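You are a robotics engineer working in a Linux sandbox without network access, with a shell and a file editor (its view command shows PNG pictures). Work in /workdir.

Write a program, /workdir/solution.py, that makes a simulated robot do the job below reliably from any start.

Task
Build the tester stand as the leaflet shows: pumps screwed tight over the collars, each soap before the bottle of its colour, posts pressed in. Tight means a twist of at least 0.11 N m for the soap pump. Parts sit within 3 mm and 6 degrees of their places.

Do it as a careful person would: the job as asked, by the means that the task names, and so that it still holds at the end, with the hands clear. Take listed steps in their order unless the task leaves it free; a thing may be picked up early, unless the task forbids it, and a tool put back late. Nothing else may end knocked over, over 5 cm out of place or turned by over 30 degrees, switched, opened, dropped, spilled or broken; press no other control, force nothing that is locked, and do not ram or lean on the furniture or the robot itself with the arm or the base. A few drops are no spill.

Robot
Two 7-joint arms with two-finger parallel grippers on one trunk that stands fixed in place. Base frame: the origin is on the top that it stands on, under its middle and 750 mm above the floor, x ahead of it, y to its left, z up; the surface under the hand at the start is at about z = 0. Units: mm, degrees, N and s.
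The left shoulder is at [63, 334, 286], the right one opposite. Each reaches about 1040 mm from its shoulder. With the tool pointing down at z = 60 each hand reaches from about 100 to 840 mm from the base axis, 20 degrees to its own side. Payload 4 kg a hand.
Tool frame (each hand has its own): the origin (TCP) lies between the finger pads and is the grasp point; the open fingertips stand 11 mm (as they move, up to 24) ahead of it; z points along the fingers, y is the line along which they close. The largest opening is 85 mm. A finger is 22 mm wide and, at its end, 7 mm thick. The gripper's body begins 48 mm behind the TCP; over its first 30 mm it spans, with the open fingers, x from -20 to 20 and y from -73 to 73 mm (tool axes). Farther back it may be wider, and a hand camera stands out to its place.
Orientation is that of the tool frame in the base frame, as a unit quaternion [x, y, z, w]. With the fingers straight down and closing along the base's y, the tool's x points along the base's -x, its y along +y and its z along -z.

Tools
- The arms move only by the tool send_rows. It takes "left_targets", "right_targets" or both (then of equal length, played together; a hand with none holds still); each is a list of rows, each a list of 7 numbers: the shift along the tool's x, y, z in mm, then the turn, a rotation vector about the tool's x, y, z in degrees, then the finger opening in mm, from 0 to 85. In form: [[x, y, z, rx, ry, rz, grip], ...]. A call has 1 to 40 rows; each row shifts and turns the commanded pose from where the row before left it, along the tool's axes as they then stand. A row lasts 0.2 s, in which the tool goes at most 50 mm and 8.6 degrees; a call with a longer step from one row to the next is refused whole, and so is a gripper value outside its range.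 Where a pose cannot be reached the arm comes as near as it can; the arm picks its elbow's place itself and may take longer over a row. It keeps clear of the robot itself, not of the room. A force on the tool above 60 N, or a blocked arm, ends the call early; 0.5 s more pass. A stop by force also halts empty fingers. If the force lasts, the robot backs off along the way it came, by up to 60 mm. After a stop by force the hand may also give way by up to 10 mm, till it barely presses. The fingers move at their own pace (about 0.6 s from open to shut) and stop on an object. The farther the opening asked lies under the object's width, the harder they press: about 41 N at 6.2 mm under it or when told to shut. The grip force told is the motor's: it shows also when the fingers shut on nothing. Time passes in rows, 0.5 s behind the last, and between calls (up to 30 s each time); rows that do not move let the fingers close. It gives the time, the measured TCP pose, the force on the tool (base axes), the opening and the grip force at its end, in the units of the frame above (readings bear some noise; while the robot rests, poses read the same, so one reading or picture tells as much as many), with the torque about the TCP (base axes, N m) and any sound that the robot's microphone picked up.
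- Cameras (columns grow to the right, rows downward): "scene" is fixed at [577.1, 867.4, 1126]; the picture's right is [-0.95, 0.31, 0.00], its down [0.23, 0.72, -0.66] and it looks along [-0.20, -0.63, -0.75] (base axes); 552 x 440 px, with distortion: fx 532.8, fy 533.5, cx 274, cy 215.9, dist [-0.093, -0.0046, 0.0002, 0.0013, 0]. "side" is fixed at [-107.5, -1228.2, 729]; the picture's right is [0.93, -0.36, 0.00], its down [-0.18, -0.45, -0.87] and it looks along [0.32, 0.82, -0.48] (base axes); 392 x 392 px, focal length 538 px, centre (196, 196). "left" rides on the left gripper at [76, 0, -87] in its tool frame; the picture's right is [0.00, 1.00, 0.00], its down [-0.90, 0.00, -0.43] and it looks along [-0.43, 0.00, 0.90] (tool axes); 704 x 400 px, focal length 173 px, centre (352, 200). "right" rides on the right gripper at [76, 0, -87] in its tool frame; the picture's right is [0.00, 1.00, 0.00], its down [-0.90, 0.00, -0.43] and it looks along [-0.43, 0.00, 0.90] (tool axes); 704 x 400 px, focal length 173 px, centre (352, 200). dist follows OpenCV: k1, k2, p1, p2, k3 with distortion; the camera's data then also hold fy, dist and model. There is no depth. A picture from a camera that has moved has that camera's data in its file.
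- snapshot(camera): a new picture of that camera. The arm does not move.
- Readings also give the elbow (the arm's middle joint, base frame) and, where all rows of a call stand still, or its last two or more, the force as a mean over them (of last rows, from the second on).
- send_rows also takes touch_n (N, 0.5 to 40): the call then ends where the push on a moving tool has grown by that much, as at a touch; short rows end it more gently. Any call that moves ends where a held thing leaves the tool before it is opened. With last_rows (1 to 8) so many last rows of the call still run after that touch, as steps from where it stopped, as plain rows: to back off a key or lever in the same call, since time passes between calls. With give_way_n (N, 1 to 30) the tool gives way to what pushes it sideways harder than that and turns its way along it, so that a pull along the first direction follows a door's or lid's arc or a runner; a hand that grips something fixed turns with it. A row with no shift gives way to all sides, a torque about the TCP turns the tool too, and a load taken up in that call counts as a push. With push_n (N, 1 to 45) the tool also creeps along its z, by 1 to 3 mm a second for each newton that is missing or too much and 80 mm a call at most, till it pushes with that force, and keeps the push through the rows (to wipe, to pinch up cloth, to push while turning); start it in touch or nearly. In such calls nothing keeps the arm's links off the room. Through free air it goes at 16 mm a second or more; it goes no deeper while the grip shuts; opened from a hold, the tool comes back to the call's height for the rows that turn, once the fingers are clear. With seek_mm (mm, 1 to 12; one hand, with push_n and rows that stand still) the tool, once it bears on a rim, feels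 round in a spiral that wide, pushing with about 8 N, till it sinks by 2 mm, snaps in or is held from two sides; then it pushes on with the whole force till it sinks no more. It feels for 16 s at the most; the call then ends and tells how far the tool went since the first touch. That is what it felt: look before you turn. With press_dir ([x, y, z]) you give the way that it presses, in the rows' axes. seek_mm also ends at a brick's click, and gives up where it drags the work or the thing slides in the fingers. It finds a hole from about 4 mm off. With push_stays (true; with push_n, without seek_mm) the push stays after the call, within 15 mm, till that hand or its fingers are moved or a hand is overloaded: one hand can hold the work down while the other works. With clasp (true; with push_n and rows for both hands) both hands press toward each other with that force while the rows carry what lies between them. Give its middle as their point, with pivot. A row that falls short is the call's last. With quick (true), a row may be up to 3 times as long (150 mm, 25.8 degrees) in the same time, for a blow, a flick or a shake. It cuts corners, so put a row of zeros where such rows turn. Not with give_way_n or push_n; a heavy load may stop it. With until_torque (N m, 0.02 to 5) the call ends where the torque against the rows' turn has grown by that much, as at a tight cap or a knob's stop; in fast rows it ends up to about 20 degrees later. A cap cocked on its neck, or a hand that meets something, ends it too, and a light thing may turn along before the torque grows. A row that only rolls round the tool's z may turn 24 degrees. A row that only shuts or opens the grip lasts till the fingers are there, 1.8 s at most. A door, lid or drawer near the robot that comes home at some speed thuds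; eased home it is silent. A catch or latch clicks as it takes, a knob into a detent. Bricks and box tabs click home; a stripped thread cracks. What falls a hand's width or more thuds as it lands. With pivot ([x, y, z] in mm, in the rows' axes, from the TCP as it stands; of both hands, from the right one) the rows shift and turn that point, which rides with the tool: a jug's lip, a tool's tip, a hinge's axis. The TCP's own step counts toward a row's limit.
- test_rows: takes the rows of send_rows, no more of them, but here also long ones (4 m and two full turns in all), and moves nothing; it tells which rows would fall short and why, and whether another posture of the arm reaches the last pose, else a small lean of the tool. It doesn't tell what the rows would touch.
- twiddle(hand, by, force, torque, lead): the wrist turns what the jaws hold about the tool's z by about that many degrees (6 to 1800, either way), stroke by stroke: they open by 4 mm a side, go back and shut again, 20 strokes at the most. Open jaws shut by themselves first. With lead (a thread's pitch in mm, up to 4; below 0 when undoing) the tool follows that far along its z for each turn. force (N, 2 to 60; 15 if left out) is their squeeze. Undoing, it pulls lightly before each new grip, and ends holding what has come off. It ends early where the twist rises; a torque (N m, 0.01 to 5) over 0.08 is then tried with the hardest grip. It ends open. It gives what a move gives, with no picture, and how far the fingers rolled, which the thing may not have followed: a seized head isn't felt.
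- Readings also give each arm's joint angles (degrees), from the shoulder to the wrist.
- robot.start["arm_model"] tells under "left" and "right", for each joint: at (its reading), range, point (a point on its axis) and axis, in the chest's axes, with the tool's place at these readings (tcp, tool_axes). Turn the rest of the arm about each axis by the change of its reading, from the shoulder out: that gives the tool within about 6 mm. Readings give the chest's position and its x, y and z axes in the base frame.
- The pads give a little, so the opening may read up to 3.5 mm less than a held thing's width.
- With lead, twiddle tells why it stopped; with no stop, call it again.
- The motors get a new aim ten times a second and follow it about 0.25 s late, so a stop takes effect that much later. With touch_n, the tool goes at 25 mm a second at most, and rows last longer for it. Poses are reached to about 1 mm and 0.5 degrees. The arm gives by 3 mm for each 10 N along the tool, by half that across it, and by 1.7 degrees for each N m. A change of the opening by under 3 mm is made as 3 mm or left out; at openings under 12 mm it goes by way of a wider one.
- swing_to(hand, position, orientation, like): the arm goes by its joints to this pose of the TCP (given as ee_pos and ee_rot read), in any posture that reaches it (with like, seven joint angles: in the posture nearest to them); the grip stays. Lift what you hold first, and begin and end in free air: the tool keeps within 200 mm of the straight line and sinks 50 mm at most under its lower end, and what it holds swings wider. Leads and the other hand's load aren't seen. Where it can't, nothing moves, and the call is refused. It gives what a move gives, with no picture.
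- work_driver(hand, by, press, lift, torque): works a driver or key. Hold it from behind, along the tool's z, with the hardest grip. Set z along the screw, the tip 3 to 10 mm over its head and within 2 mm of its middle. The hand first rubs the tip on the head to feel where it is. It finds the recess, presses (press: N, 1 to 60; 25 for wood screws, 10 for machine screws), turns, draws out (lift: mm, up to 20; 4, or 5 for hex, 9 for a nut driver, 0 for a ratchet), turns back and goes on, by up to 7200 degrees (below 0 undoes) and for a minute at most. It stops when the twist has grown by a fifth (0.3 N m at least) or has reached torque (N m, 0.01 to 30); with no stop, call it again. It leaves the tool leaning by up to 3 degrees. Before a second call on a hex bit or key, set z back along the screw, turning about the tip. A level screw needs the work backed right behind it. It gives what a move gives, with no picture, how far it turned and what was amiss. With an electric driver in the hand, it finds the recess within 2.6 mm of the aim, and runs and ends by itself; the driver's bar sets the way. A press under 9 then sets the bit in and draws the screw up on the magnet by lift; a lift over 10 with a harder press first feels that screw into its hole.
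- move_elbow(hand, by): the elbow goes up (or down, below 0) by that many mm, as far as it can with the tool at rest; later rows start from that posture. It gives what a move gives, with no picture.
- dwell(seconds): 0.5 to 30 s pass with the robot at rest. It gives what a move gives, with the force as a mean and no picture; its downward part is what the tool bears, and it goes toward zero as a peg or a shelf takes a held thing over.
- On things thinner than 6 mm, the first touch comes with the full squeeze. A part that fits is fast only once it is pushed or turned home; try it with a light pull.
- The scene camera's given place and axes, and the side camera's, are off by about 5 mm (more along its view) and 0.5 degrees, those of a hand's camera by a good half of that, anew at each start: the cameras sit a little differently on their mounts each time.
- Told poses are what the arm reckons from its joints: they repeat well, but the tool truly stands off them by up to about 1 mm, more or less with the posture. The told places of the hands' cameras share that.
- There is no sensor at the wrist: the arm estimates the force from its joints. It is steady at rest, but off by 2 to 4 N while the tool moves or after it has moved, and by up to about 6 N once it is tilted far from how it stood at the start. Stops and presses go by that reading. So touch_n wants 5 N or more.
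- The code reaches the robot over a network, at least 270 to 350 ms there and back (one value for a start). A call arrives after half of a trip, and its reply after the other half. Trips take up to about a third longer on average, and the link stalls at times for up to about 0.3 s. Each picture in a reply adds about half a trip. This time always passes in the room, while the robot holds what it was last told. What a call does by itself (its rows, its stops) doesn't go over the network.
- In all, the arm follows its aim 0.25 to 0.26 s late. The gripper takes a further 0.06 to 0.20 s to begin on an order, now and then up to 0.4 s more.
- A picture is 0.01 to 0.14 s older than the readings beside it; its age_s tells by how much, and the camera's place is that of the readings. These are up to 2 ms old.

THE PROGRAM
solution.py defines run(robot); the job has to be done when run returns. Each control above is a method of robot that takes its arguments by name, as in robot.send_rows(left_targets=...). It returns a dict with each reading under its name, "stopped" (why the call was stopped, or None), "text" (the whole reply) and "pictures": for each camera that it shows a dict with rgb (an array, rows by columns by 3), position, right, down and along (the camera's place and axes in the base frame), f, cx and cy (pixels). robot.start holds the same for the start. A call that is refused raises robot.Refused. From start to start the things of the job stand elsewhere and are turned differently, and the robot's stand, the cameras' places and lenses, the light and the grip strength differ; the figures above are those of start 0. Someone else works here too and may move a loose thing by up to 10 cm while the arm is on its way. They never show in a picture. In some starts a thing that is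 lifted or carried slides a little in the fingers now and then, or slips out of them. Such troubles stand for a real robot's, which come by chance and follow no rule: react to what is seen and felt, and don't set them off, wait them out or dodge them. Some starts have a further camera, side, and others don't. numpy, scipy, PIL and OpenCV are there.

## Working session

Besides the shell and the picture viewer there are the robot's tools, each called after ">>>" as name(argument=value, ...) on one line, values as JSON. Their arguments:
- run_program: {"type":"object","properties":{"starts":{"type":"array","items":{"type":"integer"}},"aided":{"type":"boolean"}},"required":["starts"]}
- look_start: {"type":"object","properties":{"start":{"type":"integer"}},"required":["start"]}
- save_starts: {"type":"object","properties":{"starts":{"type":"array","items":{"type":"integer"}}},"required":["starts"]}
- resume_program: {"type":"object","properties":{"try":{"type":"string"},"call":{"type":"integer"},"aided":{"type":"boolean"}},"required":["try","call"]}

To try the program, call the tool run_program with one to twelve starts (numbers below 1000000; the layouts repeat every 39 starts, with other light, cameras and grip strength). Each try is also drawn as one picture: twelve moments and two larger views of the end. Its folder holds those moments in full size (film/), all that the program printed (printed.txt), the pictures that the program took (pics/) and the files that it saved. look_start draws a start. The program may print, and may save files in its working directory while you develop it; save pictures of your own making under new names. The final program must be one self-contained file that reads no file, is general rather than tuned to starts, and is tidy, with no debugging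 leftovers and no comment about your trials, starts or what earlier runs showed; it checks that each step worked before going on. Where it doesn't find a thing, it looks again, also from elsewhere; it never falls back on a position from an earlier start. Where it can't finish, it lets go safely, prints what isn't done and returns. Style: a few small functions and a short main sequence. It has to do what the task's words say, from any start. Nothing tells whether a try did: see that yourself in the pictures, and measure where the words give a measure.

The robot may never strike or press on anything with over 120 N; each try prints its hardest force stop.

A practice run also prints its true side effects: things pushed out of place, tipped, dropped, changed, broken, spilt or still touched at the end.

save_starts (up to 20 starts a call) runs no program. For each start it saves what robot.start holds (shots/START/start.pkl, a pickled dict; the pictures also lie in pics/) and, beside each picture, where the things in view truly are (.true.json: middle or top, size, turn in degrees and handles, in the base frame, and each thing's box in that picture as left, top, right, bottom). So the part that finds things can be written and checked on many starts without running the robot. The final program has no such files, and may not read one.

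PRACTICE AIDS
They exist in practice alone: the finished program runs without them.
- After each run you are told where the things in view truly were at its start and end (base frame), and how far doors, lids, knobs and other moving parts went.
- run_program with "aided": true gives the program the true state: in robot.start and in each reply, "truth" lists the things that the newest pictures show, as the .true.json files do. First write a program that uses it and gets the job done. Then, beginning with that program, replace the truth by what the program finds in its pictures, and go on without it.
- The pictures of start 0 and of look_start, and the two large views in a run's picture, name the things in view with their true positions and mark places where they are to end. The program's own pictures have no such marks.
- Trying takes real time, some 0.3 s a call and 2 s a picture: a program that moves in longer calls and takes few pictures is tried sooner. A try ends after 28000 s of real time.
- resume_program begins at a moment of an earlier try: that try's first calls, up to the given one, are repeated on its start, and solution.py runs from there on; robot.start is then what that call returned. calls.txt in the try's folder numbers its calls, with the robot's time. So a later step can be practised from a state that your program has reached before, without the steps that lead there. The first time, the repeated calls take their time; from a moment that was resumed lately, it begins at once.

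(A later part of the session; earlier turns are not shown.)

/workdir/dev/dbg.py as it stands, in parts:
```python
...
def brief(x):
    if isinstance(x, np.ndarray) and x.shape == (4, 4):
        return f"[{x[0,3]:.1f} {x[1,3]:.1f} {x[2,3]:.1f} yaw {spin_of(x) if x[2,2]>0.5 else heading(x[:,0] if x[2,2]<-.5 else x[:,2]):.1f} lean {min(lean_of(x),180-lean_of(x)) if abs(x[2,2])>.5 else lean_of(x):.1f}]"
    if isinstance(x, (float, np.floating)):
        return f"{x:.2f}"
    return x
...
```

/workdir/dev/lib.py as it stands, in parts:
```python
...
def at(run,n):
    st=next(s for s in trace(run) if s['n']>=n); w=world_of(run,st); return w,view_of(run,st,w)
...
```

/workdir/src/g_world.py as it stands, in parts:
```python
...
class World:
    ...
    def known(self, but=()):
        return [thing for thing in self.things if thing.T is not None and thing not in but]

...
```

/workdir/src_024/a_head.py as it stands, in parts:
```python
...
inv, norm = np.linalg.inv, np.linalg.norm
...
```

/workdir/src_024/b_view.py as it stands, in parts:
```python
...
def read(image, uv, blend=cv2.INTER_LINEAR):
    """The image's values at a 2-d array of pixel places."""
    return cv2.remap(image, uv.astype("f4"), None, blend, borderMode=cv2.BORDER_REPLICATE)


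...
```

```bash
cd /workdir; cat src/h_job.py; cat dev/dbg.py dev/cap.py dev/short.py dev/lg.sh build.sh
```

```text
# ---------------------------------------------------------------- picking and placing

DEPTHS = {"bottle": 24, "collar": 22, "pump": 77, "dish": 8, "soap": 13, "holder": 24, "post": 26, "sign": 14}


def look_from(world, arm, T, height, sides=False):
    """A picture from this height over the tool's pose T; with sides, two more that tell depths."""
    views = []
    for side in (70, -70) if sides else ():
        aside = T @ pose([0, side, 0])
        if arm.ease(shifted(aside, UP * (max(height - aside[2, 3], 0) + 60))) > 0:
            with suppress(Trouble):
                travel(world, arm, aside, height)
                views.append(arm.look())
    travel(world, arm, T, height)
    return views + [arm.look()]


def hover(world, thing, choose):
    """Brings a hand just over the thing, looking on the way down; gives the plan that choose makes for it."""
    views, plan = [], choose()
    for rise in (130, 50, 50, 50, 50, 50):
        if plan.cost == np.inf:
            break
        arm, before = plan.arm, thing.centre
        arm.opening = 85.0
        sides = thing.kind == "sign" or rise < 100 and (thing.kind == "post" or not stands(thing.T))
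        fresh = look_from(world, arm, plan.pick, plan.pick[2, 3] + rise, sides)
        if not find(world, thing, fresh, world.area(before, 150)):
            raise Trouble(f"the {thing} is not where it was")
        steady = norm(thing.centre - before) < 10
        views = views * int(steady) + fresh
        thing.T = judge(thing, thing.T, world.covers(views, thing))[1]
        plan = choose()
        note("plan", thing, thing.T, plan.cost, plan.arm and plan.arm.hand, plan.pick, plan.put, plan.width)
        if rise < 100 and steady and plan.arm is arm:
            if norm((plan.pick - arm.T)[:2, 3]) < 15 and norm((plan.pick - arm.T)[:3, :3]) < 0.4:
                return plan
    raise Trouble(f"no hand gets at the {thing}")


def descend(arm, T, step, touch):
    """Lines the tool up over the pose and lowers it there, or till it touches; tells how far it stayed short."""
    above = shifted(T, UP * (arm.T[2, 3] - T[2, 3]))
    arm.follow(line(arm.T, above, 10, 4) + line(above, T, step), touch_n=touch)
    return arm.T[2, 3] - T[2, 3]


def lift(arm, rise):
    """Draws the held thing straight up, unless something holds it back."""
    if arm.move(shifted(arm.T, rise * UP), 4, touch_n=9):
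        raise Trouble(f"the {arm.held} does not come up")


def take(world, thing, choose):
    """Grasps the thing and lifts it clear."""
    plan = hover(world, thing, choose)
    arm = plan.arm
    arm.grip(openings(thing.kind, plan.width)[0])
    if descend(arm, plan.pick, 5, 8) > 2.5:
        raise Trouble(f"the fingers met something on their way to the {thing}")
    arm.grip(0)
    if not max(plan.width - 4, 1.5) < arm.width < plan.width + 2.5:
        raise Trouble(f"the fingers did not get hold of the {thing}")
    error = inv(arm.T) @ plan.pick  # the pads make good what of it lies across them
    arm.held = thing
    arm.hold = pose(error[:3, 3] * [1, 0, 1], 0, heading(error[[2, 0], 2])) @ inv(plan.pick) @ thing.T
    lift(arm, 100 if thing.kind == "post" else 45)
    return plan


def check_hold(arm, view):
    """Sees whether the held thing has slid down in the fingers."""
    thing, before = arm.held, arm.held.T
    if thing.kind == "sign":  # the camera sees only its edge
        return
    pads = pose(apply(arm.T, (fingertip(arm.width) - 6) * UP), heading(arm.T[:, 1]) - 90)
    sigma = [1.5, 0.2, 4, 0.2, 0.7, 0.2] if thing.kind == "pump" else [0.3, 0.2, 5, 0.2, 0.4, 0.2]
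    match = refine(thing, {view: view.cover([])}, sigma, (8, 5, 3, 2, 2), pads)
    change = inv(pads) @ thing.T @ inv(before) @ pads
    note("hold", thing, match, change[:3, 3], Rotation.from_matrix(change[:3, :3]).as_rotvec(degrees=True)[1])
    if match > 0.25 and norm(change[:3, 3]) > 2:
        arm.hold = inv(arm.T) @ thing.T
    thing.T = arm.T @ arm.hold


def aim(arm, goal, near):
    """The tool's pose next to near that has the held thing at the goal."""
    spin, period = spin_of(inv(goal) @ near @ arm.hold), PERIODS.get(arm.held.kind)
    return goal @ pose(yaw=period * round(spin / period) if period else spin) @ inv(arm.hold)


def press(arm, force, **options):
    """Pushes straight down till the tool bears the force."""
    for _ in range(4):
        arm.follow([arm.T] * 5, push_n=force, press_dir=(-arm.T[2, :3]).tolist(), **options)
        if options or arm.told("wrist_force")[2] > 0.75 * force:
            break


def line_up(world, arm, near, step):
    """Brings the held thing just over the step's place, looking on the way down; gives the tool's pose at home."""
    depth = DEPTHS[step.kind]
    for _ in range(3):
        T = aim(arm, step.goal(), near)
        view, = look_from(world, arm, T, T[2, 3] + depth + 30)
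        check_hold(arm, view)
        if track(world, [view], step.carriers):
            break
        find_base(world)
    descend(arm, shifted(aim(arm, step.goal(), near), UP * (depth + 8)), 5, 8)
    view = arm.look()
    check_hold(arm, view)
    track(world, [view], step.carriers)
    return aim(arm, step.goal(), near)


def insert(world, arm, near, step):
    """Lowers the held thing into the step's place and pushes it home; a tube that misses is tried at a slant."""
    depth, is_pump = DEPTHS[step.kind], step.kind == "pump"
    for attempt, slant in enumerate((5, -10, 5) if is_pump else (0, 0)):
        T = line_up(world, arm, near, step)
        arm.heard, fits = "", 10 if is_pump else depth - 4
        short = descend(arm, shifted(T, -4 * UP), 3, 6) - 4
        if fits < short < 40 and (attempt or is_pump):
            press(arm, 8, seek_mm=4)
        if not is_pump:
            press(arm, 10)
        note("short", short, arm.T[2, 3] - T[2, 3], (arm.T - T)[:2, 3])
        if arm.T[2, 3] - T[2, 3] < fits:
            for force in (28, 40) if step.kind == "post" else ():
                if "snap" not in arm.heard:
                    press(arm, force)
            if step.kind != "post" or "snap" in arm.heard or arm.T[2, 3] - T[2, 3] < 3:
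                return
        lift(arm, T[2, 3] + depth + 15 - arm.T[2, 3])
        pads = pose((fingertip(arm.width) - 6) * UP)
        arm.hold = pads @ pose(pitch=slant) @ inv(pads) @ arm.hold
    raise Trouble(f"the {arm.held} does not go into its place")


def release(arm, rise=60):
    """Opens the fingers and lifts them off."""
    arm.grip(openings(arm.held.kind, round(arm.width))[1] if arm.held else max(arm.opening, arm.told("width") + 8))
    arm.follow(line(arm.T, shifted(arm.T, rise * UP), 12))


def lay_down(world, arm, goals):
    """Leaves the held thing at the easiest of these goals."""
    thing = arm.held
    poses, width = np.array([turned(thing.kind, T, np.arange(0, 180, 10)) for T in goals]), round(arm.width)
    tools = poses @ inv(arm.hold)
    cost = strain(arm, world.relief(arm, [thing]), tools, hand_skin(openings(thing.kind, width)[1], width))
    cost += 2 * np.abs(tools[..., 2, 1])
    if cost.min() == np.inf:
        raise Trouble(f"there is no room for the {thing}")
    best = np.unravel_index(cost.argmin(), cost.shape)
    check_hold(arm, *look_from(world, arm, tools[best], tools[best][2, 3] + 40))
    descend(arm, shifted(aim(arm, poses[best], tools[best]), -8 * UP), 4, 6)
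    release(arm)
    thing.T = poses[best]


def set_aside(world, thing, goal):
    plan = take(world, thing, lambda: relay_plan(world, thing, goal))
    lay_down(world, plan.arm, [plan.goal])


def misplacement(thing, goal):
    """By how many mm and degrees a thing is off its goal."""
    error = inv(goal) @ thing.T
    spin = abs(wrap(spin_of(error), PERIODS.get(thing.kind, 1e-6)))
    return norm(apply(error, thing.middle * UP) - thing.middle * UP), max(lean_of(error), spin)


def sits(world, thing, step, views):
    """Tells whether the views show the thing in the step's place."""
    covers, goal = world.covers(views, thing), step.goal()
    goal = goal @ pose(yaw=PERIODS.get(thing.kind, 0) * round(spin_of(inv(goal) @ thing.T) / PERIODS.get(thing.kind, 1)))
    thing.T = goal
    match = refine(thing, covers, [2, 2, 2, 3, 3, 3], (6, 4, 2, 2))
    merit = match * contrast(thing, thing.T[None], covers)[0]
    shift, turn = misplacement(thing, goal)
    note("sits", thing, match, merit, shift, turn, (inv(goal) @ thing.T)[:3, 3])
    if merit < 0.4 * LEAST_MERIT[thing.kind] or shift > 3.5 or turn > 6:
        return False
    thing.T = goal
    return True


def confirm(world, arm, thing, step):
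    """Looks whether the thing that was let go sits right; in doubt, also from both sides."""
    for sides in (thing.kind == "sign", True):
        views = look_from(world, arm, arm.T, arm.T[2, 3], True) if sides else [arm.look()]
        track(world, views, step.carriers)
        if sits(world, thing, step, views):
            return
    raise Trouble(f"the {thing} does not sit right")


# ---------------------------------------------------------------- screwing a pump on

THREAD, PITCH, TWIST = 727.0, 3.0, 0.18
SEATED, TIGHT = 98.5, 92.0  # heights of the cap


def nozzle_error(world, pump, to_come):
    """How far the pump is to be turned so that its nozzle faces the front after the turn that is to come."""
    return wrap(to_come - 90 - spin_of(inv(world.base.T) @ pump.T))


def sight_pump(world, step):
    """Looks straight down on the pump to see that it is on its bottle, and where its nozzle points."""
    pump, bottle = step.thing, step.host
    arm, T = vantage(world, pump.centre, 270)
    arm.opening = 85.0
    views = look_from(world, arm, T, T[2, 3])
    if not track(world, views, step.carriers[:1]):
        find_base(world)
        raise Trouble("the base is not where it was")
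    covers, height = world.covers(views, pump), pump.T[2, 3] - bottle.T[2, 3]
    poses = np.array([bottle.T @ pose(height * UP, yaw) for yaw in range(0, 360, 3)])
    spout = support(apply(poses, np.mgrid[15:23:2, -2:3:2, 36:37].reshape(3, -1).T), "white", covers).mean(1)
    best = poses[gaussian_filter1d(spout, 2, mode="wrap").argmax()]
    pump.T = best
    match = refine(pump, covers, [1, 1, 2, 2, 2, 3], (4, 3, 2, 2), pose(best[:3, 3]))
    note("pump", match, spout.max(), np.median(spout), inv(bottle.T) @ pump.T, "nozzle", spin_of(inv(world.base.T) @ best), spin_of(inv(world.base.T) @ pump.T))
    pump.T = best @ pose(yaw=spin_of(inv(best) @ pump.T))
    if match < 0.3 or np.ptp(spout) < 0.3:
        pump.placed, pump.last, pump.T, step.thing = False, pump.centre, None, None
        raise Trouble("the pump is not on its bottle")


def stroke_plan(world, pump, by, back=0):
    """The arm and grasp for the longest stroke toward this turn of the pump, after one back, and how long it is."""
    best, steps = [], np.r_[0, back, np.copysign(np.arange(10, 181, 10), by)]
    for arm in world.arms:
        relief = world.relief(arm, [pump])
        for yaw in np.add.outer([0, 180], [0, -15, 15, -30, 30]).ravel():
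            poses = np.array([pump.T @ tool((4.5 + fingertip(28.7)) * UP, yaw + step) for step in steps])
            cost = strain(arm, relief, poses, hand_skin(46, 28.7))
            spin = arm.posture(poses)[0][:, 6]
            free = np.cumprod((cost < np.inf) & (np.abs(spin - spin[0]) < 200)).sum()
            length = min(10 * (free - 2), abs(by))
            cost = cost[0] - length / 30 + abs(wrap(yaw, 180)) / 60 + 2 * (arm is not world.active)
            best.append((cost if length > 0 else np.inf, arm, poses[0], np.copysign(length, by)))
    cost, *stroke = min(best, key=lambda option: option[0])
    if cost == np.inf:
        raise Trouble("no hand can turn the pump")
    return stroke


def reach_cap(world, arm, T):
    """Puts open fingers round the pump's cap."""
    arm.opening = 44.0
    travel(world, arm, T, T[2, 3] + 50)
    if descend(arm, T, 5, 8) > 2.5:
        raise Trouble("the fingers met something on their way to the pump's cap")


def seat_pump(world, pump):
    """Lifts the loose pump off its thread, turns it toward where its nozzle is to start, and presses it on again."""
    arm, T, by = stroke_plan(world, pump, nozzle_error(world, pump, THREAD), 25)
    reach_cap(world, arm, T)
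    arm.grip(0)
    if not 25 < arm.width < 31:
        raise Trouble("the fingers did not get hold of the pump's cap")
    turns = [(3, 0), (4, 8), (5, 16)] + [(7, turn) for turn in np.linspace(25, by, int(abs(by - 25) / 8) + 2)]
    arm.follow([shifted(T, rise * UP) @ pose(yaw=-turn) for rise, turn in turns])
    descend(arm, shifted(T @ pose(yaw=-by), -9 * UP), 2, 6)
    z = arm.T[2, 3]
    press(arm, 8, seek_mm=3)
    note("seat", by, z - T[2, 3], arm.T[2, 3] - T[2, 3], (arm.T - T)[:2, 3])
    pump.T = pump.T @ pose(UP * (SEATED - pump.T[2, 3]), by)
    arm.opening = 44.0
    release(arm, 50)


def screw(world, step):
    """Screws the pump down, stroke by stroke, till the wrist feels it tight."""
    pump = step.thing
    sight_pump(world, step)
    for _ in range(4 if pump.T[2, 3] > SEATED - 0.1 else 0):
        seat_pump(world, pump)
        sight_pump(world, step)
        if abs(nozzle_error(world, pump, THREAD)) < 4:
            break
    total = 0
    for _ in range(10):
        arm, T, by = stroke_plan(world, pump, -180)
        reach_cap(world, arm, T)
        stopped = arm.call("twiddle", hand=arm.hand, by=max(float(-by), 6), force=15, torque=TWIST, lead=PITCH)
        rolled = abs(arm.reading["fingers rolled"])
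        pump.T = pump.T @ pose(-UP * min(PITCH * rolled / 360, pump.T[2, 3] - TIGHT), -rolled)
        total += rolled
        note("stroke", by, rolled, total, stopped, (arm.T - T)[:3, 3])
        arm.opening = float(arm.told("width"))
        arm.follow(line(arm.T, shifted(arm.T, 50 * UP), 12))
        if stopped and "torque" in stopped:
            return sight_pump(world, step)
    raise Trouble("the pump does not get tight")


# ---------------------------------------------------------------- the job

class Step:
    """A part's place in the frame of the base; needs are the steps whose parts carry it."""

    def __init__(self, base, kind, position, colour=None, needs=()):
        self.base, self.kind, self.place, self.colour, self.needs = base, kind, pose(position), colour, needs
        self.thing, self.done = None, False

    def __repr__(self):
        return f"{self.colour or ''} {self.kind} at {self.place[:2, 3].astype(int).tolist()}".strip()

    def takes(self, thing):
        return not self.thing and thing.kind == self.kind and self.colour in (None, thing.colour)

    @property
    def carriers(self):
        """The parts on whose axis this one sits."""
        return [need.thing for need in self.needs if self.kind != "sign"]

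    @property
    def host(self):
        return self.carriers[0] if self.carriers else None

    def goal(self):
        T = self.base.T @ self.place
        return shifted(T, (self.host.T - T)[:3, 3] * [1, 1, 0]) if self.host else T


def leaflet_steps(base):
    """The steps in the leaflet's order. Seen from the front, the base's x points to the right and its y to the back."""
    lanes = (-106, -34, 38)
    bottles = [Step(base, "bottle", [x, 19, 12], colour) for x, colour in zip(lanes, SCENTS)]
    collars = [Step(base, "collar", [x, 19, 82], None, [bottle]) for x, bottle in zip(lanes, bottles)]
    pumps = [Step(base, "pump", [x, 19, SEATED], None, needs) for x, *needs in zip(lanes, bottles, collars)]
    dishes = [Step(base, "dish", [x, -62.6, 12]) for x in lanes]
    soaps = [Step(base, "soap", [x, -62.6, 17], colour, [dish]) for x, colour, dish in zip(lanes, SCENTS, dishes)]
    posts = [Step(base, "post", [x, 79, 10]) for x in (-100, 100)]
    holder, sign = Step(base, "holder", [112, 19, 12]), Step(base, "sign", [0, 79, 136], None, posts)
    return [*bottles, *collars, *pumps, *dishes, *soaps, holder, *posts, sign]


def obstacle(world, thing, goal, stuck):
    """A loose thing that leans on this one or, if that is stuck, keeps the hand off it."""
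    near = sorted((other for other in world.loose() if other.T is not None and other is not thing),
                  key=lambda other: thing.distance(apply(other.T, other.skin)).min())[:3]
    for count, other in enumerate(near, 1):
        points = apply(other.T, other.skin)
        touches = thing.distance(points[points[:, 2] > 0.5 * thing.centre[2]]).min(initial=FAR) < 4
        leans = other.kind == "pump" != thing.kind and touches and (lean_of(other.T) < 85 or thing.centre[2] < 15)
        blocks = stuck and min(best_plan(world, thing, [goal], 0, near[:count]).cost,
                               relay_plan(world, thing, goal, near[:count]).cost) < np.inf
        if (leans or blocks) and relay_plan(world, other, goal).cost < np.inf:
            return other
    return None


def in_stock(world, step):
    """The loose parts for the step whose places are known; where there is none, one is searched for."""
    parts = [thing for thing in world.loose() if step.takes(thing)]
    if all(thing.T is None for thing in parts):
        search(world, [max(parts, key=lambda thing: thing.last is not None)])
    return [thing for thing in parts if thing.T is not None]


def fetch(world, steps, step):
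    """Makes one move toward the step: its part goes into its place, or else something is first set aside."""
    goal = step.goal()
    costs = {thing: best_plan(world, thing, [goal]).cost for thing in in_stock(world, step)}
    for thing in sorted(costs, key=costs.get):
        detour = relay_plan(world, thing, goal).cost if costs[thing] > 5 else np.inf
        stuck = min(costs[thing], detour) == np.inf
        other = obstacle(world, thing, goal, stuck)
        note("STEP", step, thing.T, np.array(list(costs.values())), detour, other)
        if other or not stuck:
            break
    if other:
        return set_aside(world, other, next(later for later in steps if later.takes(other)).goal())
    if detour < costs[thing]:
        return set_aside(world, thing, goal)
    plan = take(world, thing, lambda: best_plan(world, thing, [goal]))
    insert(world, plan.arm, plan.put, step)
    release(plan.arm)
    if thing.kind == "pump":
        thing.T = step.goal() @ pose(2 * UP)
    elif thing.kind == "post":  # it is fast in the base, and must not be taken again
        thing.T = step.goal()
    else:
        confirm(world, plan.arm, thing, step)
    thing.placed, step.thing, step.done = True, thing, thing.kind != "pump"


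def recover(world):
    """Frees the working hand after trouble; what it still holds goes onto the table. Looks for what got lost."""
    arm = world.active
    arm.mishaps.append(arm.T)
    try:
        if arm.held:
            lift(arm, arm.headroom(arm.T, min(260 - arm.T[2, 3], DEPTHS[arm.held.kind] + 20)))
            lay_down(world, arm, free_poses(world, arm.held))
    except Trouble as trouble:
        print(trouble)
        if arm.held:
            descend(arm, shifted(arm.T, -UP * arm.T[2, 3]), 5, 6)
    release(arm, arm.headroom(arm.T, min(260 - arm.T[2, 3], 60)))
    for thing in world.loose():
        if thing.T is None and thing.last is not None:
            review(world, thing.last)


def build(world, steps):
    for step in steps:
        for _ in range(7):
            if step.done or not all(need.done for need in step.needs) or not (step.thing or in_stock(world, step)):
                break
            try:
                if step.thing:
                    screw(world, step)
                    step.done = True
                else:
                    fetch(world, steps, step)
            except Trouble as trouble:
                print(f"{step}: {trouble}")
                note("TROUBLE", step, trouble)
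                with suppress(Trouble):
                    recover(world)


def run(robot):
    world = World(robot)
    steps = leaflet_steps(world.base)
    try:
        wake(world)
        search(world, [world.base] + world.loose())
        if world.base.T is None:
            raise Trouble("the base is not to be seen")
        build(world, steps)
        travel(world, world.active, world.active.rest)
    except Trouble as trouble:
        print(trouble)
    print("not done:", [step for step in steps if not step.done])


np.set_printoptions(precision=1, suppress=True, linewidth=200)
import time as _time, pickle as _pickle
LOG = open("log.txt", "w")
def brief(x):
    if isinstance(x, np.ndarray) and x.shape == (4, 4):
        return f"[{x[0,3]:.1f} {x[1,3]:.1f} {x[2,3]:.1f} yaw {spin_of(x) if x[2,2]>0.5 else heading(x[:,0] if x[2,2]<-.5 else x[:,2]):.1f} lean {min(lean_of(x),180-lean_of(x)) if abs(x[2,2])>.5 else lean_of(x):.1f}]"
    if isinstance(x, (float, np.floating)):
        return f"{x:.2f}"
    return x
CLOCK = {"t": 0, "n": 0, "pics": 0}
TRUTH, CAP = {}, [1e9]
def true_error(thing):
    names = {"base": "stand base", "dish": "dish", "bottle": "bottle", "collar": "collar", "soap": "round", "holder": "holder", "sign": "sign", "pump": "pump"}
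    near = [t for t in TRUTH.get("now") or [] if names.get(thing.kind, "?") in t["name"]]
    if not near or thing.T is None:
        return ""
    centre = apply(thing.T, thing.middle * UP)
    t = min(near, key=lambda t: norm(centre - t["centre"]))
    return f"ERR {centre - t['centre']} tilt {t.get('tilt')}" if thing.kind != "pump" or norm(centre - t["centre"]) < 25 else ""
def note(*a):
    err = true_error(a[1]) if a[0] in ("plan", "sits", "hold") else true_error(WORLD[0].base) if a[0] == "track" else ""
    print(f"#{CLOCK['n']} t{CLOCK['t']:.0f} c{_time.process_time():.0f}", *map(brief, a[:3]), err, *map(brief, a[3:]), flush=True, file=LOG)
def state():
    w = WORLD[0]
    return dict(n=CLOCK["n"], table=w.table, active=w.active and w.active.hand, truth=TRUTH.get("now"),
                things=[(t.kind, t.T, t.colour, t.placed) for t in w.things],
                arms=[dict(T=a.T, lens=a.lens, rest=a.rest, white=a.white, opening=a.opening, width=float(a.told("width")), hold=a.hold, held=w.things.index(a.held) if a.held else None) for a in w.arms])
_call, _look = Arm.call, Arm.look
class TimeUp(BaseException):
    pass
def _logged(self, control, **k):
    if CLOCK["t"] > CAP[0]:
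        raise TimeUp
    try:
        return _call(self, control, **k)
    finally:
        r = self.reading
        CLOCK["n"] += 1; CLOCK["t"] = r["time_s"]
        extra = [l for l in r["text"].splitlines() if not l.startswith(("left_", "right_", "time_s", "chest", "left j", "right j", "truth"))]
        opts = {a: b for a, b in k.items() if "targets" not in a and a not in ("hand", "like", "position", "orientation", "press_dir")}
        q = self.told('joint angles')
        print(f"  {CLOCK['n']} t{CLOCK['t']:.0f} {self.hand[0]} {control[:5]} {opts or ''} {brief(self.T)} w{self.told('width')} F{self.told('wrist_force')} q3 {q[2]:.0f} q7 {q[6]:.0f}", " | ".join(extra)[:300], flush=True, file=LOG)
def _looked(self):
    view = _look(self)
    CLOCK["n"] += 1; CLOCK["pics"] += 1
    print(f"  {CLOCK['n']} {self.hand[0]} look", file=LOG, flush=True)
    with open("trace.pkl", "ab") as f:
        _pickle.dump(dict(state(), hand=self.hand), f)
    return view
Arm.call, Arm.look = _logged, _looked
WORLD = []
_init = World.__init__
class Spy:
    def __init__(self, robot):
        self._robot = robot
    def __getattr__(self, name):
        return getattr(self._robot, name)
    def snapshot(self, **k):
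        r = self._robot.snapshot(**k)
        t = r.get("truth")
        TRUTH["now"] = t.get("things") if isinstance(t, dict) else t
        return r
def _winit(self, robot):
    WORLD[:] = [self]; _init(self, Spy(robot))
World.__init__ = _winit
_build, _run = build, run
def build(world, steps):
    _pickle.dump(state(), open("world.pkl", "wb"))
    _build(world, steps)
def run(robot):
    try:
        _run(robot)
    except TimeUp:
        print("time up")
    print(CLOCK, round(_time.process_time()))
CAP[0] = 2400
_steps = leaflet_steps
def leaflet_steps(base):
    steps = _steps(base)
    return [s for i, s in enumerate(steps) if i >= 15 or i % 3 == 1]
CAP[0] = 1000
#!/bin/bash
# lg.sh run from to : log lines between call numbers
awk -v a=$2 -v b=$3 '{n=$1; sub("#","",n); if (n+0>=a && n+0<=b) print}' runs/$1/log.txt | sed -e 's/the force on the tool changed by as much as was asked[^|]*/TOUCH/' -e "s/'press_dir': \[[^]]*\]//" -e 's/ lean 0\.[0-9]\]/]/g' -e "s/{'touch_n': \([0-9]*\)}/T\1/" -e 's/send_ *//' -e 's/ c[0-9]* / /' -e 's/  */ /g' | cut -c1-${4:-170}
#!/bin/bash
# usage: build.sh [extra files...]  -> solution.py
cd /workdir; cat src/*.py "$@" > solution.py; python3 -m py_compile solution.py && wc -l solution.py
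```

```bash
cd /workdir; grep -h "TROUBLE" runs/025_start*/log.txt | cut -c1-150 | head -60; for s in 4 6 7 8 13 14 15 16 17 18 20 22; do echo $s $(tail -1 runs/025_start$s/log.txt | cut -c1-30) $(grep -c TROUBLE runs/025_start$s/log.txt); done; dev/lg.sh 025_start22 110 150 200
```

```text
#488 t1702 c134 TROUBLE dish at [38, -62] the dish slipped out of the fingers 
#104 t290 c43 TROUBLE collar at [-34, 19] the fingers did not get hold of the collar 
#566 t1816 c155 TROUBLE post at [-100, 79] no hand gets at the post 
#587 t1858 c159 TROUBLE post at [-100, 79] the post does not come up 
#619 t1939 c167 TROUBLE post at [100, 79] no hand gets at the post 
#621 t1946 c170 TROUBLE post at [100, 79] no hand gets at the post 
#623 t1951 c173 TROUBLE post at [100, 79] no hand gets at the post 
#625 t1956 c176 TROUBLE post at [100, 79] no hand gets at the post 
#627 t1961 c178 TROUBLE post at [100, 79] no hand gets at the post 
#629 t1966 c182 TROUBLE post at [100, 79] no hand gets at the post 
#631 t1972 c185 TROUBLE post at [100, 79] no hand gets at the post 
#234 t761 c75 TROUBLE pump at [-34, 19] no hand gets at the pump 
#137 t372 c52 TROUBLE pump at [-106, 19] no hand gets at the pump 
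#46 t145 c32 TROUBLE yellow bottle at [-106, 19] there is no room for the pump 
#136 t375 c55 TROUBLE pump at [-106, 19] no hand gets at the pump 
#351 t1162 c107 TROUBLE pump at [38, 19] the fingers met something on their way to the pump 
#361 t1185 c112 TROUBLE pump at [38, 19] no hand gets at the pump 
#363 t1189 c117 TROUBLE pump at [38, 19] no hand gets at the pump 
#365 t1198 c124 TROUBLE pump at [38, 19] no hand gets at the pump 
#367 t1207 c129 TROUBLE pump at [38, 19] no hand gets at the pump 
#369 t1214 c135 TROUBLE pump at [38, 19] no hand gets at the pump 
#371 t1222 c143 TROUBLE pump at [38, 19] no hand gets at the pump 
#436 t1482 c111 TROUBLE dish at [-106, -62] the fingers did not get hold of the dish 
#86 t243 c39 TROUBLE collar at [-106, 19] the fingers did not get hold of the collar 
4 5 t22 r swing [317.0 -50.3 0
6 631 t1936 r send_ [160.8 -7 1
7 632 t1959 r send_ [162.2 -7 0
8 590 t1786 r send_ [162.0 -7 1
13 658 t2101 l send_ [163.7 71 1
14 603 t1888 l send_ [163.9 71 0
15 635 t1988 l send_ [163.0 71 10
16 646 t2013 l send_ [167.6 71 1
17 599 t1874 r send_ [163.4 -7 0
18 604 t1868 l send_ [163.8 71 1
20 611 t1912 l send_ [165.1 71 1
22 577 t1732 r send_ [160.6 -7 8
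 110 t298 r T6 [402.4 -98.7 106.6 yaw 34.2 lean 10.2] w37.2 F[-2.2 0.5 1.8] q3 -15 q7 -9 stopped in row 13 (right hand): TOUCH
 111 t300 r {'push_n': 10} [402.6 -98.4 106.4 yaw 34.0 lean 10.3] w37.2 F[-4.2 -0.1 10. ] q3 -15 q7 -9 
#111 t300 short 0.10 -0.10 [0.5 0.3]
 112 t301 r [402.7 -98.4 106.5 yaw 34.0 lean 10.3] w44.0 F[-2. 0.4 0.2] q3 -15 q7 -9 
 113 t303 r [402.1 -99.2 162.1 yaw 34.1 lean 9.8] w44.4 F[-0.1 0.3 2. ] q3 -16 q7 -8 
 114 r look
#114 t303 track 0.93 [0. 0.2] ERR [ 0.1 -0.2 -0. ] tilt 0 0.01
#114 t303 host 0.81 [0.2 0.1] 
#114 t303 sits collar 0.73 ERR [ 0.4 -0.1 -0. ] tilt 0 0.43 0.50 0.19 [ 0.3 -0.4 -0. ]
#114 t303 STEP collar at [38, 19] [597.5 269.8 0.0 yaw -71.5] [0.5] inf None
 115 t313 r [166.2 -716.9 340.7 yaw -74.8] w44.4 F[-2.3 -0.6 0.6] q3 29 q7 6 
 116 t320 l [596.6 270.2 153.6 yaw 63.6] w85.1 F[ 1.5 0.4 -1.1] q3 27 q7 -55 
 117 l look
#117 t320 find collar 0.95 [597.6 270.0 0.0 yaw -71.3] moved 0.21 1
#117 t320 plan collar [597.6 270.0 0.0 yaw -71.0] ERR [0.6 0. 0. ] tilt 0 0.06 left [597.6 270.0 24.1 yaw 64.0] [395.4 -27.6 106.1 yaw -40.9] 38
 118 t323 l [597.8 270.0 107.7 yaw 64.1] w85.1 F[1.6 0.2 0.4] q3 26 q7 -54 
 119 l look
#119 t323 find collar 0.93 [597.4 270.4 0.0 yaw -71.1] moved 0.42 1
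#119 t323 plan collar [597.5 270.2 0.0 yaw -70.9] ERR [0.5 0.2 0. ] tilt 0 0.06 left [597.5 270.2 24.1 yaw 64.1] [395.4 -27.6 106.1 yaw -40.9] 38
 120 t326 l [597.9 269.9 108.2 yaw 64.0] w48.4 F[1.6 0.2 0.4] q3 26 q7 -54 
 121 t330 l T8 [597.0 270.9 25.0 yaw 64.0] w48.4 F[ 1.7 -0.4 0. ] q3 23 q7 -52 
 122 t332 l [597.2 270.9 25.5 yaw 64.0] w37.6 F[ 1.7 -0.5 0.2] q3 23 q7 -52 
 123 t335 l T9 [598.1 270.5 70.2 yaw 64.0] w37.6 F[ 0.7 0.6 -2.7] q3 24 q7 -53 
 124 t340 l [394.0 -27.7 160.3 yaw -40.9] w37.6 F[ 2. 1.4 -1.1] q3 -1 q7 -6 
 125 l look
#125 t340 hold collar 0.74 ERR [-0.3 -0.4 -0.7] tilt 0 [-0. -0.1 -1.5] 0.00
#125 t340 track 0.88 [-1. -0.] ERR [ 0.2 -1.2 -0. ] tilt 0 -0.03
#125 t340 host 0.42 [-0. 0.1] 
 126 t343 l T8 [396.2 -29.0 137.1 yaw -40.7] w37.6 F[ 1.1 -0.2 0.7] q3 -1 q7 -6 
 127 l look
#127 t343 hold collar 0.86 ERR [-0.2 -0.8 -1.2] tilt 0 [-0. 0.1 -1.8] -0.02
#127 t343 track 0.89 [-0.3 0. ] ERR [ 0.2 -1.5 -0. ] tilt 0 -0.02
#127 t343 host 0.20 [-0. -0.] 
 128 t347 l T6 [396.0 -29.1 107.9 yaw -41.2] w37.6 F[0.4 1.4 2.1] q3 -1 q7 -6 stopped in row 13 (left hand): TOUCH
 129 t349 l {'push_n': 10} [396.4 -29.5 107.8 yaw -41.3] w37.6 F[-1.4 2.9 10.8] q3 -1 q7 -6 
#129 t349 short 0.40 0.30 [ 0.5 -0.3]
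 130 t351 l [396.4 -29.5 107.8 yaw -41.2] w45.1 F[0. 0.2 0.8] q3 -1 q7 -6 
 131 t353 l [396.3 -29.0 163.0 yaw -41.2] w45.1 F[ 1.4 -0.1 -3.3] q3 -2 q7 -6 
 132 l look
#132 t353 track 0.87 [ 0.4 -0.1] ERR [ 0.2 -1.1 -0. ] tilt 0 -0.01
#132 t353 host 0.36 [ 0. -0.] 
#132 t353 sits collar 0.94 ERR [ 0.4 -0.1 -1. ] tilt 0 0.58 1.40 0.05 [-0.7 -0.7 -1. ]
#132 t353 STEP pump at [-106, 19] [299.0 272.3 59.5 yaw -140.7 lean 36.2] [inf 7.3 1.9] inf None
 133 t364 l [163.0 715.9 342.2 yaw 75.0] w45.1 F[ 2.9 0.1 -0.9] q3 44 q7 11 
 134 t374 r [394.3 202.7 214.9 yaw 101.7 lean 8.2] w85.1 F[-0.1 1.2 0.5] q3 -23 q7 40 
 135 t375 r [305.5 266.4 215.3 yaw 114.5 lean 8.9] w85.1 F[-1.7 1.9 1.1] q3 -25 q7 44 
 136 r look
#136 t375 find pump 0.67 [302.3 329.8 12.3 yaw 115.2 lean 86.6] moved 74.47 7
#136 t375 plan pump [302.4 329.9 10.9 yaw 115.1 lean 88.5] ERR [-5. -1.2 -3.5] tilt 90 inf None None None None
#136 t375 TROUBLE pump at [-106, 19] no hand gets at the pump 
 137 t378 r [305.0 266.3 215.4 yaw 114.4 lean 9.0] w85.1 F[-0.4 0.1 2. ] q3 -25 q7 44 
 138 t380 r [305.0 266.5 259.7 yaw 114.4 lean 9.0] w85.1 F[-0.1 -0.3 1.2] q3 -25 q7 44 
#138 t380 STEP pump at [-106, 19] [379.5 363.2 15.4 yaw 18.5 lean 92.2] [inf 7.7 inf] 5.62 None
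 139 t393 r [233.2 -708.9 338.3 yaw -62.7] w85.1 F[ 1.7 -0.9 0.9] q3 23 q7 9 
 140 t394 r [167.0 -716.3 341.3 yaw -74.8] w85.1 F[-1.2 1.1 1. ] q3 27 q7 6 
 141 t399 l [391.5 365.7 162.0 yaw 18.5 lean 1.8] w85.1 F[ 1.4 0.5 -0.6] q3 17 q7 -5 
 142 l look
#142 t399 find pump 0.54 [380.8 364.3 14.9 yaw 18.6 lean 93.4] moved 1.71 1
#142 t399 plan pump [380.8 364.3 15.2 yaw 18.6 lean 93.5] 5.03 left [392.2 368.2 31.5 yaw 18.6 lean 3.5] [76.0 -150.0 31.4 yaw -0.0] 28.70
 143 t404 l [414.4 302.1 154.1 yaw 18.7 lean 3.6] w85.1 F[ 1.1 2.2 -1. ] q3 14 q7 -14 
 144 l look
 145 t407 l [370.0 434.3 86.9 yaw 18.7 lean 3.8] w85.1 F[ 0.3 -1. -1.2] q3 14 q7 12 
 146 l look
 147 t410 l [392.2 368.0 83.2 yaw 18.7 lean 3.7] w85.1 F[ 0.3 1. -0.3] q3 13 q7 1 
 148 l look
#148 t410 find pump 0.54 [381.1 364.5 15.0 yaw 18.8 lean 93.8] moved 0.30 1
#148 t410 plan pump [380.9 364.4 15.0 yaw 18.6 lean 93.8] 5.01 left [392.4 368.2 31.2 yaw 18.6 lean 3.8] [76.0 -150.0 31.4 yaw -0.0] 28.70
 149 t413 l [392.2 368.4 83.4 yaw 18.8 lean 3.5] w38.5 F[ 1.9 1.5 -1.5] q3 14 q7 0 
 150 t416 l T8 [392.3 368.2 31.7 yaw 18.3 lean 3.8] w38.5 F[1.3 0.1 0.1] q3 10 q7 4 
```

```bash
cd /workdir; dev/lg.sh 025_start22 322 375 220; cat dev/w.py dev/lib.py dev/feas.py
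```

```text
 322 t1042 r [400.5 -101.2 175.0 yaw 0.9] w44.0 F[ 1.4 -0.1 -0.9] q3 11 q7 -28 
 323 t1049 r [401.1 -98.6 183.7 yaw -179.2] w44.0 F[-1.2 0.1 0.3] q3 -33 q7 131 
 324 t1052 r T8 [400.5 -100.4 124.8 yaw -179.3] w44.0 F[ 1.2 0. -0.5] q3 -30 q7 127 
 325 t1062 r twidd {'by': 180.0, 'force': 15, 'torque': 0.18, 'lead': 3.0} [400.0 -100.1 123.5 yaw 0.9] w44.0 F[-1. -0.8 0.7] q3 8 q7 -28 fingers rolled: 180.0 | strokes: 2
#325 t1062 stroke -180.00 180.00 360.00 None [-1. -0.4 -1.5]
 326 t1064 r [399.4 -100.4 173.8 yaw 0.9] w44.0 F[-1.3 -0.2 1.3] q3 8 q7 -29 
 327 t1070 r [401.5 -99.4 183.0 yaw -179.4] w44.0 F[-1.3 1.3 0.1] q3 -36 q7 129 
 328 t1074 r T8 [400.9 -99.8 122.7 yaw -179.0] w44.0 F[-1. -0.7 -0.4] q3 -32 q7 125 
 329 t1083 r twidd {'by': 180.0, 'force': 15, 'torque': 0.18, 'lead': 3.0} [400.0 -100.2 121.6 yaw 0.8] w44.0 F[-2.7 1.7 0.1] q3 6 q7 -29 fingers rolled: 180.0 | strokes: 2
#329 t1083 stroke -180.00 180.00 540.00 None [-1. -0.5 -1.9]
 330 t1085 r [399.9 -100.5 171.0 yaw 0.8] w44.0 F[-2.3 -0.4 -1.3] q3 7 q7 -30 
 331 t1091 r [400.2 -99.0 181.2 yaw -178.9] w44.0 F[-1.3 -0.9 1.3] q3 -37 q7 129 
 332 t1095 r T8 [401.4 -99.2 122.6 yaw -179.5] w44.0 F[0. 1.6 1.1] q3 -34 q7 124 
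 333 t1104 r twidd {'by': 180.0, 'force': 15, 'torque': 0.18, 'lead': 3.0} [398.9 -100.5 121.6 yaw 0.7] w44.0 F[-2.8 0.6 1.9] q3 6 q7 -30 fingers rolled: 180.0 | strokes: 2
#333 t1104 stroke -180.00 180.00 720.00 None [-2.1 -0.8 -0.4]
 334 t1106 r [399.0 -100.3 172.0 yaw 0.7] w44.0 F[0.8 0. 0.7] q3 6 q7 -31 
 335 t1112 r [401.0 -99.6 179.5 yaw -179.0] w44.0 F[-1.4 0.3 0.1] q3 -38 q7 128 
 336 t1116 r T8 [401.2 -99.7 120.0 yaw -179.4] w44.0 F[-1.5 1.8 0.9] q3 -34 q7 123 
 337 t1128 r twidd {'by': 180.0, 'force': 15, 'torque': 0.18, 'lead': 3.0} [401.7 -99.5 120.2 yaw 167.9] w44.0 F[-1.9 1.7 0.4] q3 -32 q7 113 fingers rolled: 2.0 | strokes: 2 | stopped: the twist at the wrist rose to the 
#337 t1128 stroke -180.00 2.00 722.00 the twist at the wrist rose to the torque asked for [ 0.7 0.2 -0.3]
 338 t1130 r [401.1 -99.4 170.5 yaw 167.9] w44.0 F[-0.8 0.8 -0.2] q3 -35 q7 116 
 339 t1135 r [342.7 -142.0 182.8 yaw 33.7] w85.1 F[-1.4 2.3 1.3] q3 -7 q7 -2 
 340 r look
#340 t1135 track 0.94 [ 0. -0.] ERR [ 0.3 0. -0. ] tilt 0 0.02
#340 t1135 host 0.79 [0. 0.2] 
#340 t1135 pump 1.00 0.99 0.00 [-0.0 0.4 80.9 yaw -15.7] nozzle -105.00 -105.66
#340 t1135 STEP pump at [38, 19] [452.6 448.1 15.3 yaw 168.1 lean 91.6] [inf] 10.68 None
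 341 t1142 r [164.2 -716.7 339.0 yaw -74.9] w85.1 F[-0.2 2. -0.3] q3 44 q7 11 
 342 t1147 l [442.8 443.2 175.3 yaw 78.5 lean 12.1] w85.1 F[-2.2 1.2 -1.7] q3 25 q7 -69 
 343 l look
#343 t1147 find pump 0.55 [452.4 448.2 13.7 yaw 168.2 lean 90.3] moved 1.58 1
#343 t1147 plan pump [452.2 448.0 12.6 yaw 168.0 lean 89.4] 9.88 left [444.7 449.5 44.4 yaw 78.0] [241.3 -168.7 46.1 yaw -45.0] 17
 344 t1151 l [513.2 435.4 94.3 yaw 78.0 lean 1.0] w85.1 F[-1. 1. -0.4] q3 15 q7 -54 
 345 l look
 346 t1154 l [375.8 464.5 94.9 yaw 77.9] w85.1 F[-0.1 0. -0.2] q3 15 q7 -43 
 347 l look
 348 t1156 l [444.9 449.3 93.5 yaw 78.0] w85.1 F[-0.8 -0.6 -1. ] q3 16 q7 -50 
 349 l look
#349 t1156 find pump 0.51 [452.8 448.2 14.1 yaw 167.7 lean 89.4] moved 1.60 1
#349 t1156 plan pump [452.7 448.3 14.2 yaw 167.8 lean 89.5] 9.84 left [445.1 449.9 45.9 yaw 77.8] [241.3 -168.7 46.1 yaw -45.0] 17
 350 t1159 l [444.9 449.5 93.4 yaw 78.0] w27.3 F[-0.9 -0.6 -0.9] q3 16 q7 -50 
 351 t1162 l T8 [444.4 451.2 55.8 yaw 78.0 lean 1.0] w27.5 F[-2.2 0. 2.2] q3 14 q7 -48 stopped in row 11 (left hand): TOUCH
#351 t1162 TROUBLE pump at [38, 19] the fingers met something on their way to the pump 
 352 t1164 l [444.7 450.0 54.6 yaw 78.1] w35.6 F[-1.1 -0.3 -0.5] q3 14 q7 -48 
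 353 t1166 l [444.7 450.2 115.5 yaw 78.0] w35.6 F[-0.1 0. -1.8] q3 17 q7 -50 
#353 t1166 STEP pump at [38, 19] [452.7 448.3 14.2 yaw 167.8 lean 89.5] [inf] 10.96 None
 354 t1174 l [445.5 450.8 175.7 yaw -102.2] w85.1 F[ 0. 1.4 -1.1] q3 -24 q7 108 
 355 l look
#355 t1174 find pump 0.63 [453.1 448.4 13.8 yaw 168.6 lean 89.8] moved 0.51 1
#355 t1174 plan pump [453.1 448.5 13.6 yaw 168.6 lean 89.9] 10.66 left [445.3 450.0 45.3 yaw -101.4] [241.3 -168.7 46.1 yaw 135.0] 17
 356 t1178 l [376.1 463.9 120.1 yaw -101.6] w85.1 F[-0.1 0.5 0.6] q3 -23 q7 111 
 357 l look
 358 t1181 l [514.3 437.8 96.0 yaw -101.1] w85.1 F[-0.8 -0.4 -1.4] q3 -20 q7 100 
 359 l look
 360 t1185 l [445.8 449.4 94.1 yaw -101.6] w85.1 F[-0.6 1.1 -0.9] q3 -21 q7 103 
 361 l look
#361 t1185 find pump 0.59 [453.3 448.0 13.9 yaw 168.6 lean 89.3] moved 0.60 1
#361 t1185 plan pump [453.2 448.2 13.2 yaw 169.1 lean 88.4] inf None None None None
#361 t1185 TROUBLE pump at [38, 19] no hand gets at the pump 
 362 t1188 l [445.8 449.5 94.2 yaw -101.6] w85.1 F[-0.7 1. -0.9] q3 -21 q7 103 
 363 t1189 l [445.8 449.0 154.4 yaw -101.4] w85.1 F[ 0.5 1.5 -1.5] q3 -24 q7 106 
#363 t1189 STEP pump at [38, 19] [453.2 448.2 13.2 yaw 169.1 lean 88.4] [inf] inf None
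#363 t1189 TROUBLE pump at [38, 19] no hand gets at the pump 
 364 t1196 l [445.6 449.0 154.2 yaw -101.6] w85.1 F[-0.1 1.3 -1.3] q3 -24 q7 106 
 365 t1198 l [445.6 449.3 214.2 yaw -101.6] w85.1 F[-0.4 0.4 -1.7] q3 -26 q7 109 
#365 t1198 STEP pump at [38, 19] [453.2 448.2 13.2 yaw 169.1 lean 88.4] [inf] inf None
#365 t1198 TROUBLE pump at [38, 19] no hand gets at the pump 
 366 t1206 l [445.5 449.3 214.3 yaw -101.6] w85.1 F[-0.3 0.4 -1.9] q3 -26 q7 109 
 367 t1207 l [445.1 449.0 260.1 yaw -101.6] w85.1 F[-0.3 -0.4 -0.6] q3 -26 q7 110 
#367 t1207 STEP pump at [38, 19] [453.2 448.2 13.2 yaw 169.1 lean 88.4] [inf] inf None
#367 t1207 TROUBLE pump at [38, 19] no hand gets at the pump 
 368 t1213 l [445.1 449.0 260.0 yaw -101.6] w85.1 F[-0.3 -0.5 -0.3] q3 -26 q7 110 
 369 t1214 l [445.1 449.0 260.0 yaw -101.6] w85.1 F[-0.3 -0.5 -0.4] q3 -26 q7 110 
#369 t1214 STEP pump at [38, 19] [453.2 448.2 13.2 yaw 169.1 lean 88.4] [inf] inf None
#369 t1214 TROUBLE pump at [38, 19] no hand gets at the pump 
 370 t1222 l [445.1 449.0 260.0 yaw -101.6] w85.1 F[-0.2 -0.4 -0.4] q3 -26 q7 110 
 371 t1222 l [445.1 449.0 260.0 yaw -101.6] w85.1 F[-0.2 -0.5 -0.4] q3 -26 q7 110 
#371 t1222 STEP pump at [38, 19] [453.2 448.2 13.2 yaw 169.1 lean 88.4] [inf] inf None
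#371 t1222 TROUBLE pump at [38, 19] no hand gets at the pump 
 372 t1231 l [445.1 449.0 260.0 yaw -101.6] w85.1 F[-0.2 -0.4 -0.4] q3 -26 q7 110 
 373 t1232 l [445.1 449.0 260.0 yaw -101.6] w85.1 F[-0.2 -0.5 -0.4] q3 -26 q7 110 
#373 t1232 STEP dish at [-106, -62] [156.9 -77.9 0.0 yaw -45.3] [0.7 0.1 0.6] inf None
 374 t1241 l [158.6 -78.6 159.7 yaw -105.1] w85.1 F[ 1.4 -0.7 1.3] q3 -31 q7 11 
 375 l look
#375 t1241 find dish 0.71 [158.7 -78.3 0.0 yaw -44.6] moved 1.88 1
#375 t1241 plan dish [158.8 -78.3 0.0 yaw -44.0] ERR [ 0.8 -0.3 0. ] tilt 0 0.12 left [158.8 -78.3 29.2 yaw -104.0] [487.3 -165.2 41.2 yaw -25.9] 55
# w.py "run:n,run:n,..." kinds S crop cols [centre kind]
exec(open('/workdir/dev/lib.py').read())
a=sys.argv; kinds=a[2].split(','); S=float(a[3]); crop=int(a[4]); cols=int(a[5]); ims=[]
for item in a[1].split(','):
    if ':' in item: run,n=item.split(':'); run=run.replace('s','_start')
    else: n=item
    w,v=at(run,int(n)); arm=v.arm
    ts=[t for t in w.things if t.T is not None and (t.kind in kinds or 'held' in kinds and t is arm.held)]
    c=apply(v.tool,np.array([0,0,float(a[6]) if len(a)>6 else 60.]))
    v.name=f"{run.split('start')[1]}:{v.name}"
    ims.append(wire(v,bodies(ts),S=S,crop=crop,centre=c))
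tile(ims,cols,'/workdir/view/a.png')
import sys,pickle,time,os; sys.path.insert(0,'/workdir/dev')
from common import *
for f in sorted(glob.glob('/workdir/src/*.py')): exec(compile(open(f).read(),f,'exec'))
np.set_printoptions(precision=1,suppress=True,linewidth=170)
exec(open('/workdir/dev/dbg.py').read().split('def brief')[1].split('CLOCK')[0].join(['def brief','']))
def note(*a): print('  .',*map(brief,a))
class Stub:
    def __init__(s,start): s.start=pickle.load(open(f'/workdir/shots/{start%39}/start.pkl','rb'))
def trace(run):
    out=[]
    with open(f'/workdir/runs/{run}/trace.pkl','rb') as f:
        while True:
            try: out.append(dict(pickle.load(f),k=len(out)))
            except EOFError: return out
def world_of(run,st=None,robot=None):
    st=st or pickle.load(open(f'/workdir/runs/{run}/world.pkl','rb'))
    w=World(robot or Stub(int(run.split('start')[1]))); w.table=st['table']
    kinds={x[0] for x in st['things']}; ths=[t for t in w.things if t.kind in kinds]
    for t,(k,T,c,p) in zip(ths,st['things']): t.T,t.placed=T,p
    for a,d in zip(w.arms,st['arms']):
        a.lens,a.rest,a.white=d['lens'],d['rest'],d['white']
        if robot is None: a.T,a.opening,a.hold=d['T'],d['opening'],d['hold']; a.held=ths[d['held']] if d['held'] is not None else None
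    if robot is None: w.active=next((a for a in w.arms if a.hand==st['active']),None)
    return w
def view_of(run,st,w):
    i=HANDS.index(st['hand']); c=load(run,sorted((os.path.basename(f)[:-4] for f in glob.glob(f'/workdir/runs/{run}/pics/*.png') if '/000_' not in f),key=lambda n:int(n.split('_')[0]))[st['k']])[0]; a=w.arms[i]
    v=View(c,table_colour(c['rgb'],a.white)); v.arm,v.tool,v.T,v.name=a,st['arms'][i]['T'],v.told@a.lens,str(st['n']); v.mask_hand(round(st['arms'][i]['width']))
    return v
def at(run,n):
    st=next(s for s in trace(run) if s['n']>=n); w=world_of(run,st); return w,view_of(run,st,w)
def wire(v,bodies,S=3,crop=420,centre=None,gamma=.7):
    im=cv2.resize(v.rgb,None,fx=S,fy=S,interpolation=cv2.INTER_CUBIC); im=(255*(im/255.)**gamma).astype('u1')
    for P in bodies:
        uv,d=v.project(P)
        if d.min()<10: continue
        cv2.polylines(im,[cv2.convexHull(np.int32((uv+.5)*S*8-4))],True,(255,0,255),1,shift=3)
    c=v.project(np.array(centre,float))[0]*S; h=crop//2; x,y=int(np.clip(c[0],h,im.shape[1]-h)),int(np.clip(c[1],h,im.shape[0]-h)); im=im[y-h:y+h,x-h:x+h].copy()
    cv2.putText(im,getattr(v,'name',''),(2,12),0,.45,(255,0,0),1); return im
def bodies(ts): return [apply(u.T,s.corners) for u in ts if u.T is not None for s in u.solids]
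# feas.py run|wN ... : the job's decisions without motion
exec(open('/workdir/dev/lib.py').read())
def note(*a): pass
def old_world(s):
    w=World(Stub(s)); L=pickle.load(open(f'/workdir/dev/w{s}.pkl','rb'))
    for k,T,c in L:
        if k=='wall': w.table=w.wall.T=T
        elif k not in('column','mast'): next(t for t in w.things if t.kind==k and t.T is None and (t.colour==c or k in COLOURS)).T=T
    for a in w.arms: a.rest=a.from_polar([heading(w.table[:,0])+a.side*75,400,340,0,0,0])
    return w
def take(world,thing,choose):
    p=choose()
    if p.cost==np.inf: raise Trouble(f'no hand gets at {thing} {brief(thing.T)}')
    hold=inv(p.pick)@thing.T; h=apply(inv(hold),np.array([0,0,fingertip(p.width)]))[2]
    if p.cost>float(os.environ.get('C',4.5)): OUT.append(f"{thing}@{thing.T[0,3]:.0f},{thing.T[1,3]:.0f} {p.cost:.1f}{p.arm.hand[0]} w{p.width:.0f} h{h:.0f} lean{180-lean_of(p.pick):.0f} roll{np.degrees(np.arcsin(abs(p.pick[2,1]))):.0f} put{180-lean_of(p.put):.0f}"+(' relay' if p.goal[2,3]<15 and thing.kind=='pump' else ''))
    world.active=p.arm; p.arm.held=None; global HELD; HELD=thing
    for a in world.arms: a.T=a.rest
    p.arm.T=shifted(p.put,60*UP); return p
def insert(*a): pass
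def release(*a): pass
def lay_down(world,arm,goals): HELD.T=goals[0]
def confirm(world,arm,thing,step): thing.T=step.goal()
def screw(world,step): stroke_plan(world,step.thing,-180)
def search(*a): pass
def recover(world): raise KeyboardInterrupt
for run in sys.argv[1:]:
    w=old_world(int(run[1:])) if run[0]=='w' else world_of(run.replace('s','_start'))
    for a in w.arms: a.T=a.rest
    OUT=[]; steps=leaflet_steps(w.base); t=time.process_time()
    try: build(w,steps)
    except KeyboardInterrupt: pass
    print(run,'cpu',round(time.process_time()-t),'left',len([s for s in steps if not s.done]),' | '.join(OUT),flush=True)
```

```bash
cd /workdir; python3 dev/w.py 025s22:343,345,347,349,355,361 pump,carton,flag 3 520 3 70; python3 - <<'E'
exec(open('/workdir/dev/lib.py').read())
w,v=at('025_start22',349)
for t in w.known():
    if norm((t.centre-[452,448,0])[:2])<200: print(t,brief(t.T))
E
```

```text
rack [457.6 277.9 0.0 yaw -104.2 lean 0.0]
purple carton [372.8 504.6 0.0 yaw 92.1 lean 0.0]
green carton [444.6 504.7 0.0 yaw 86.9 lean 0.0]
orange carton [301.0 504.8 0.0 yaw 88.4 lean 0.0]
green carton [364.5 614.4 0.0 yaw -75.6 lean 0.0]
orange carton [444.5 614.7 -0.0 yaw 91.8 lean 0.0]
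pump [452.2 448.0 12.6 yaw 168.0 lean 89.4]
flag [516.0 610.6 0.0 yaw 12.0 lean 0.0]
```

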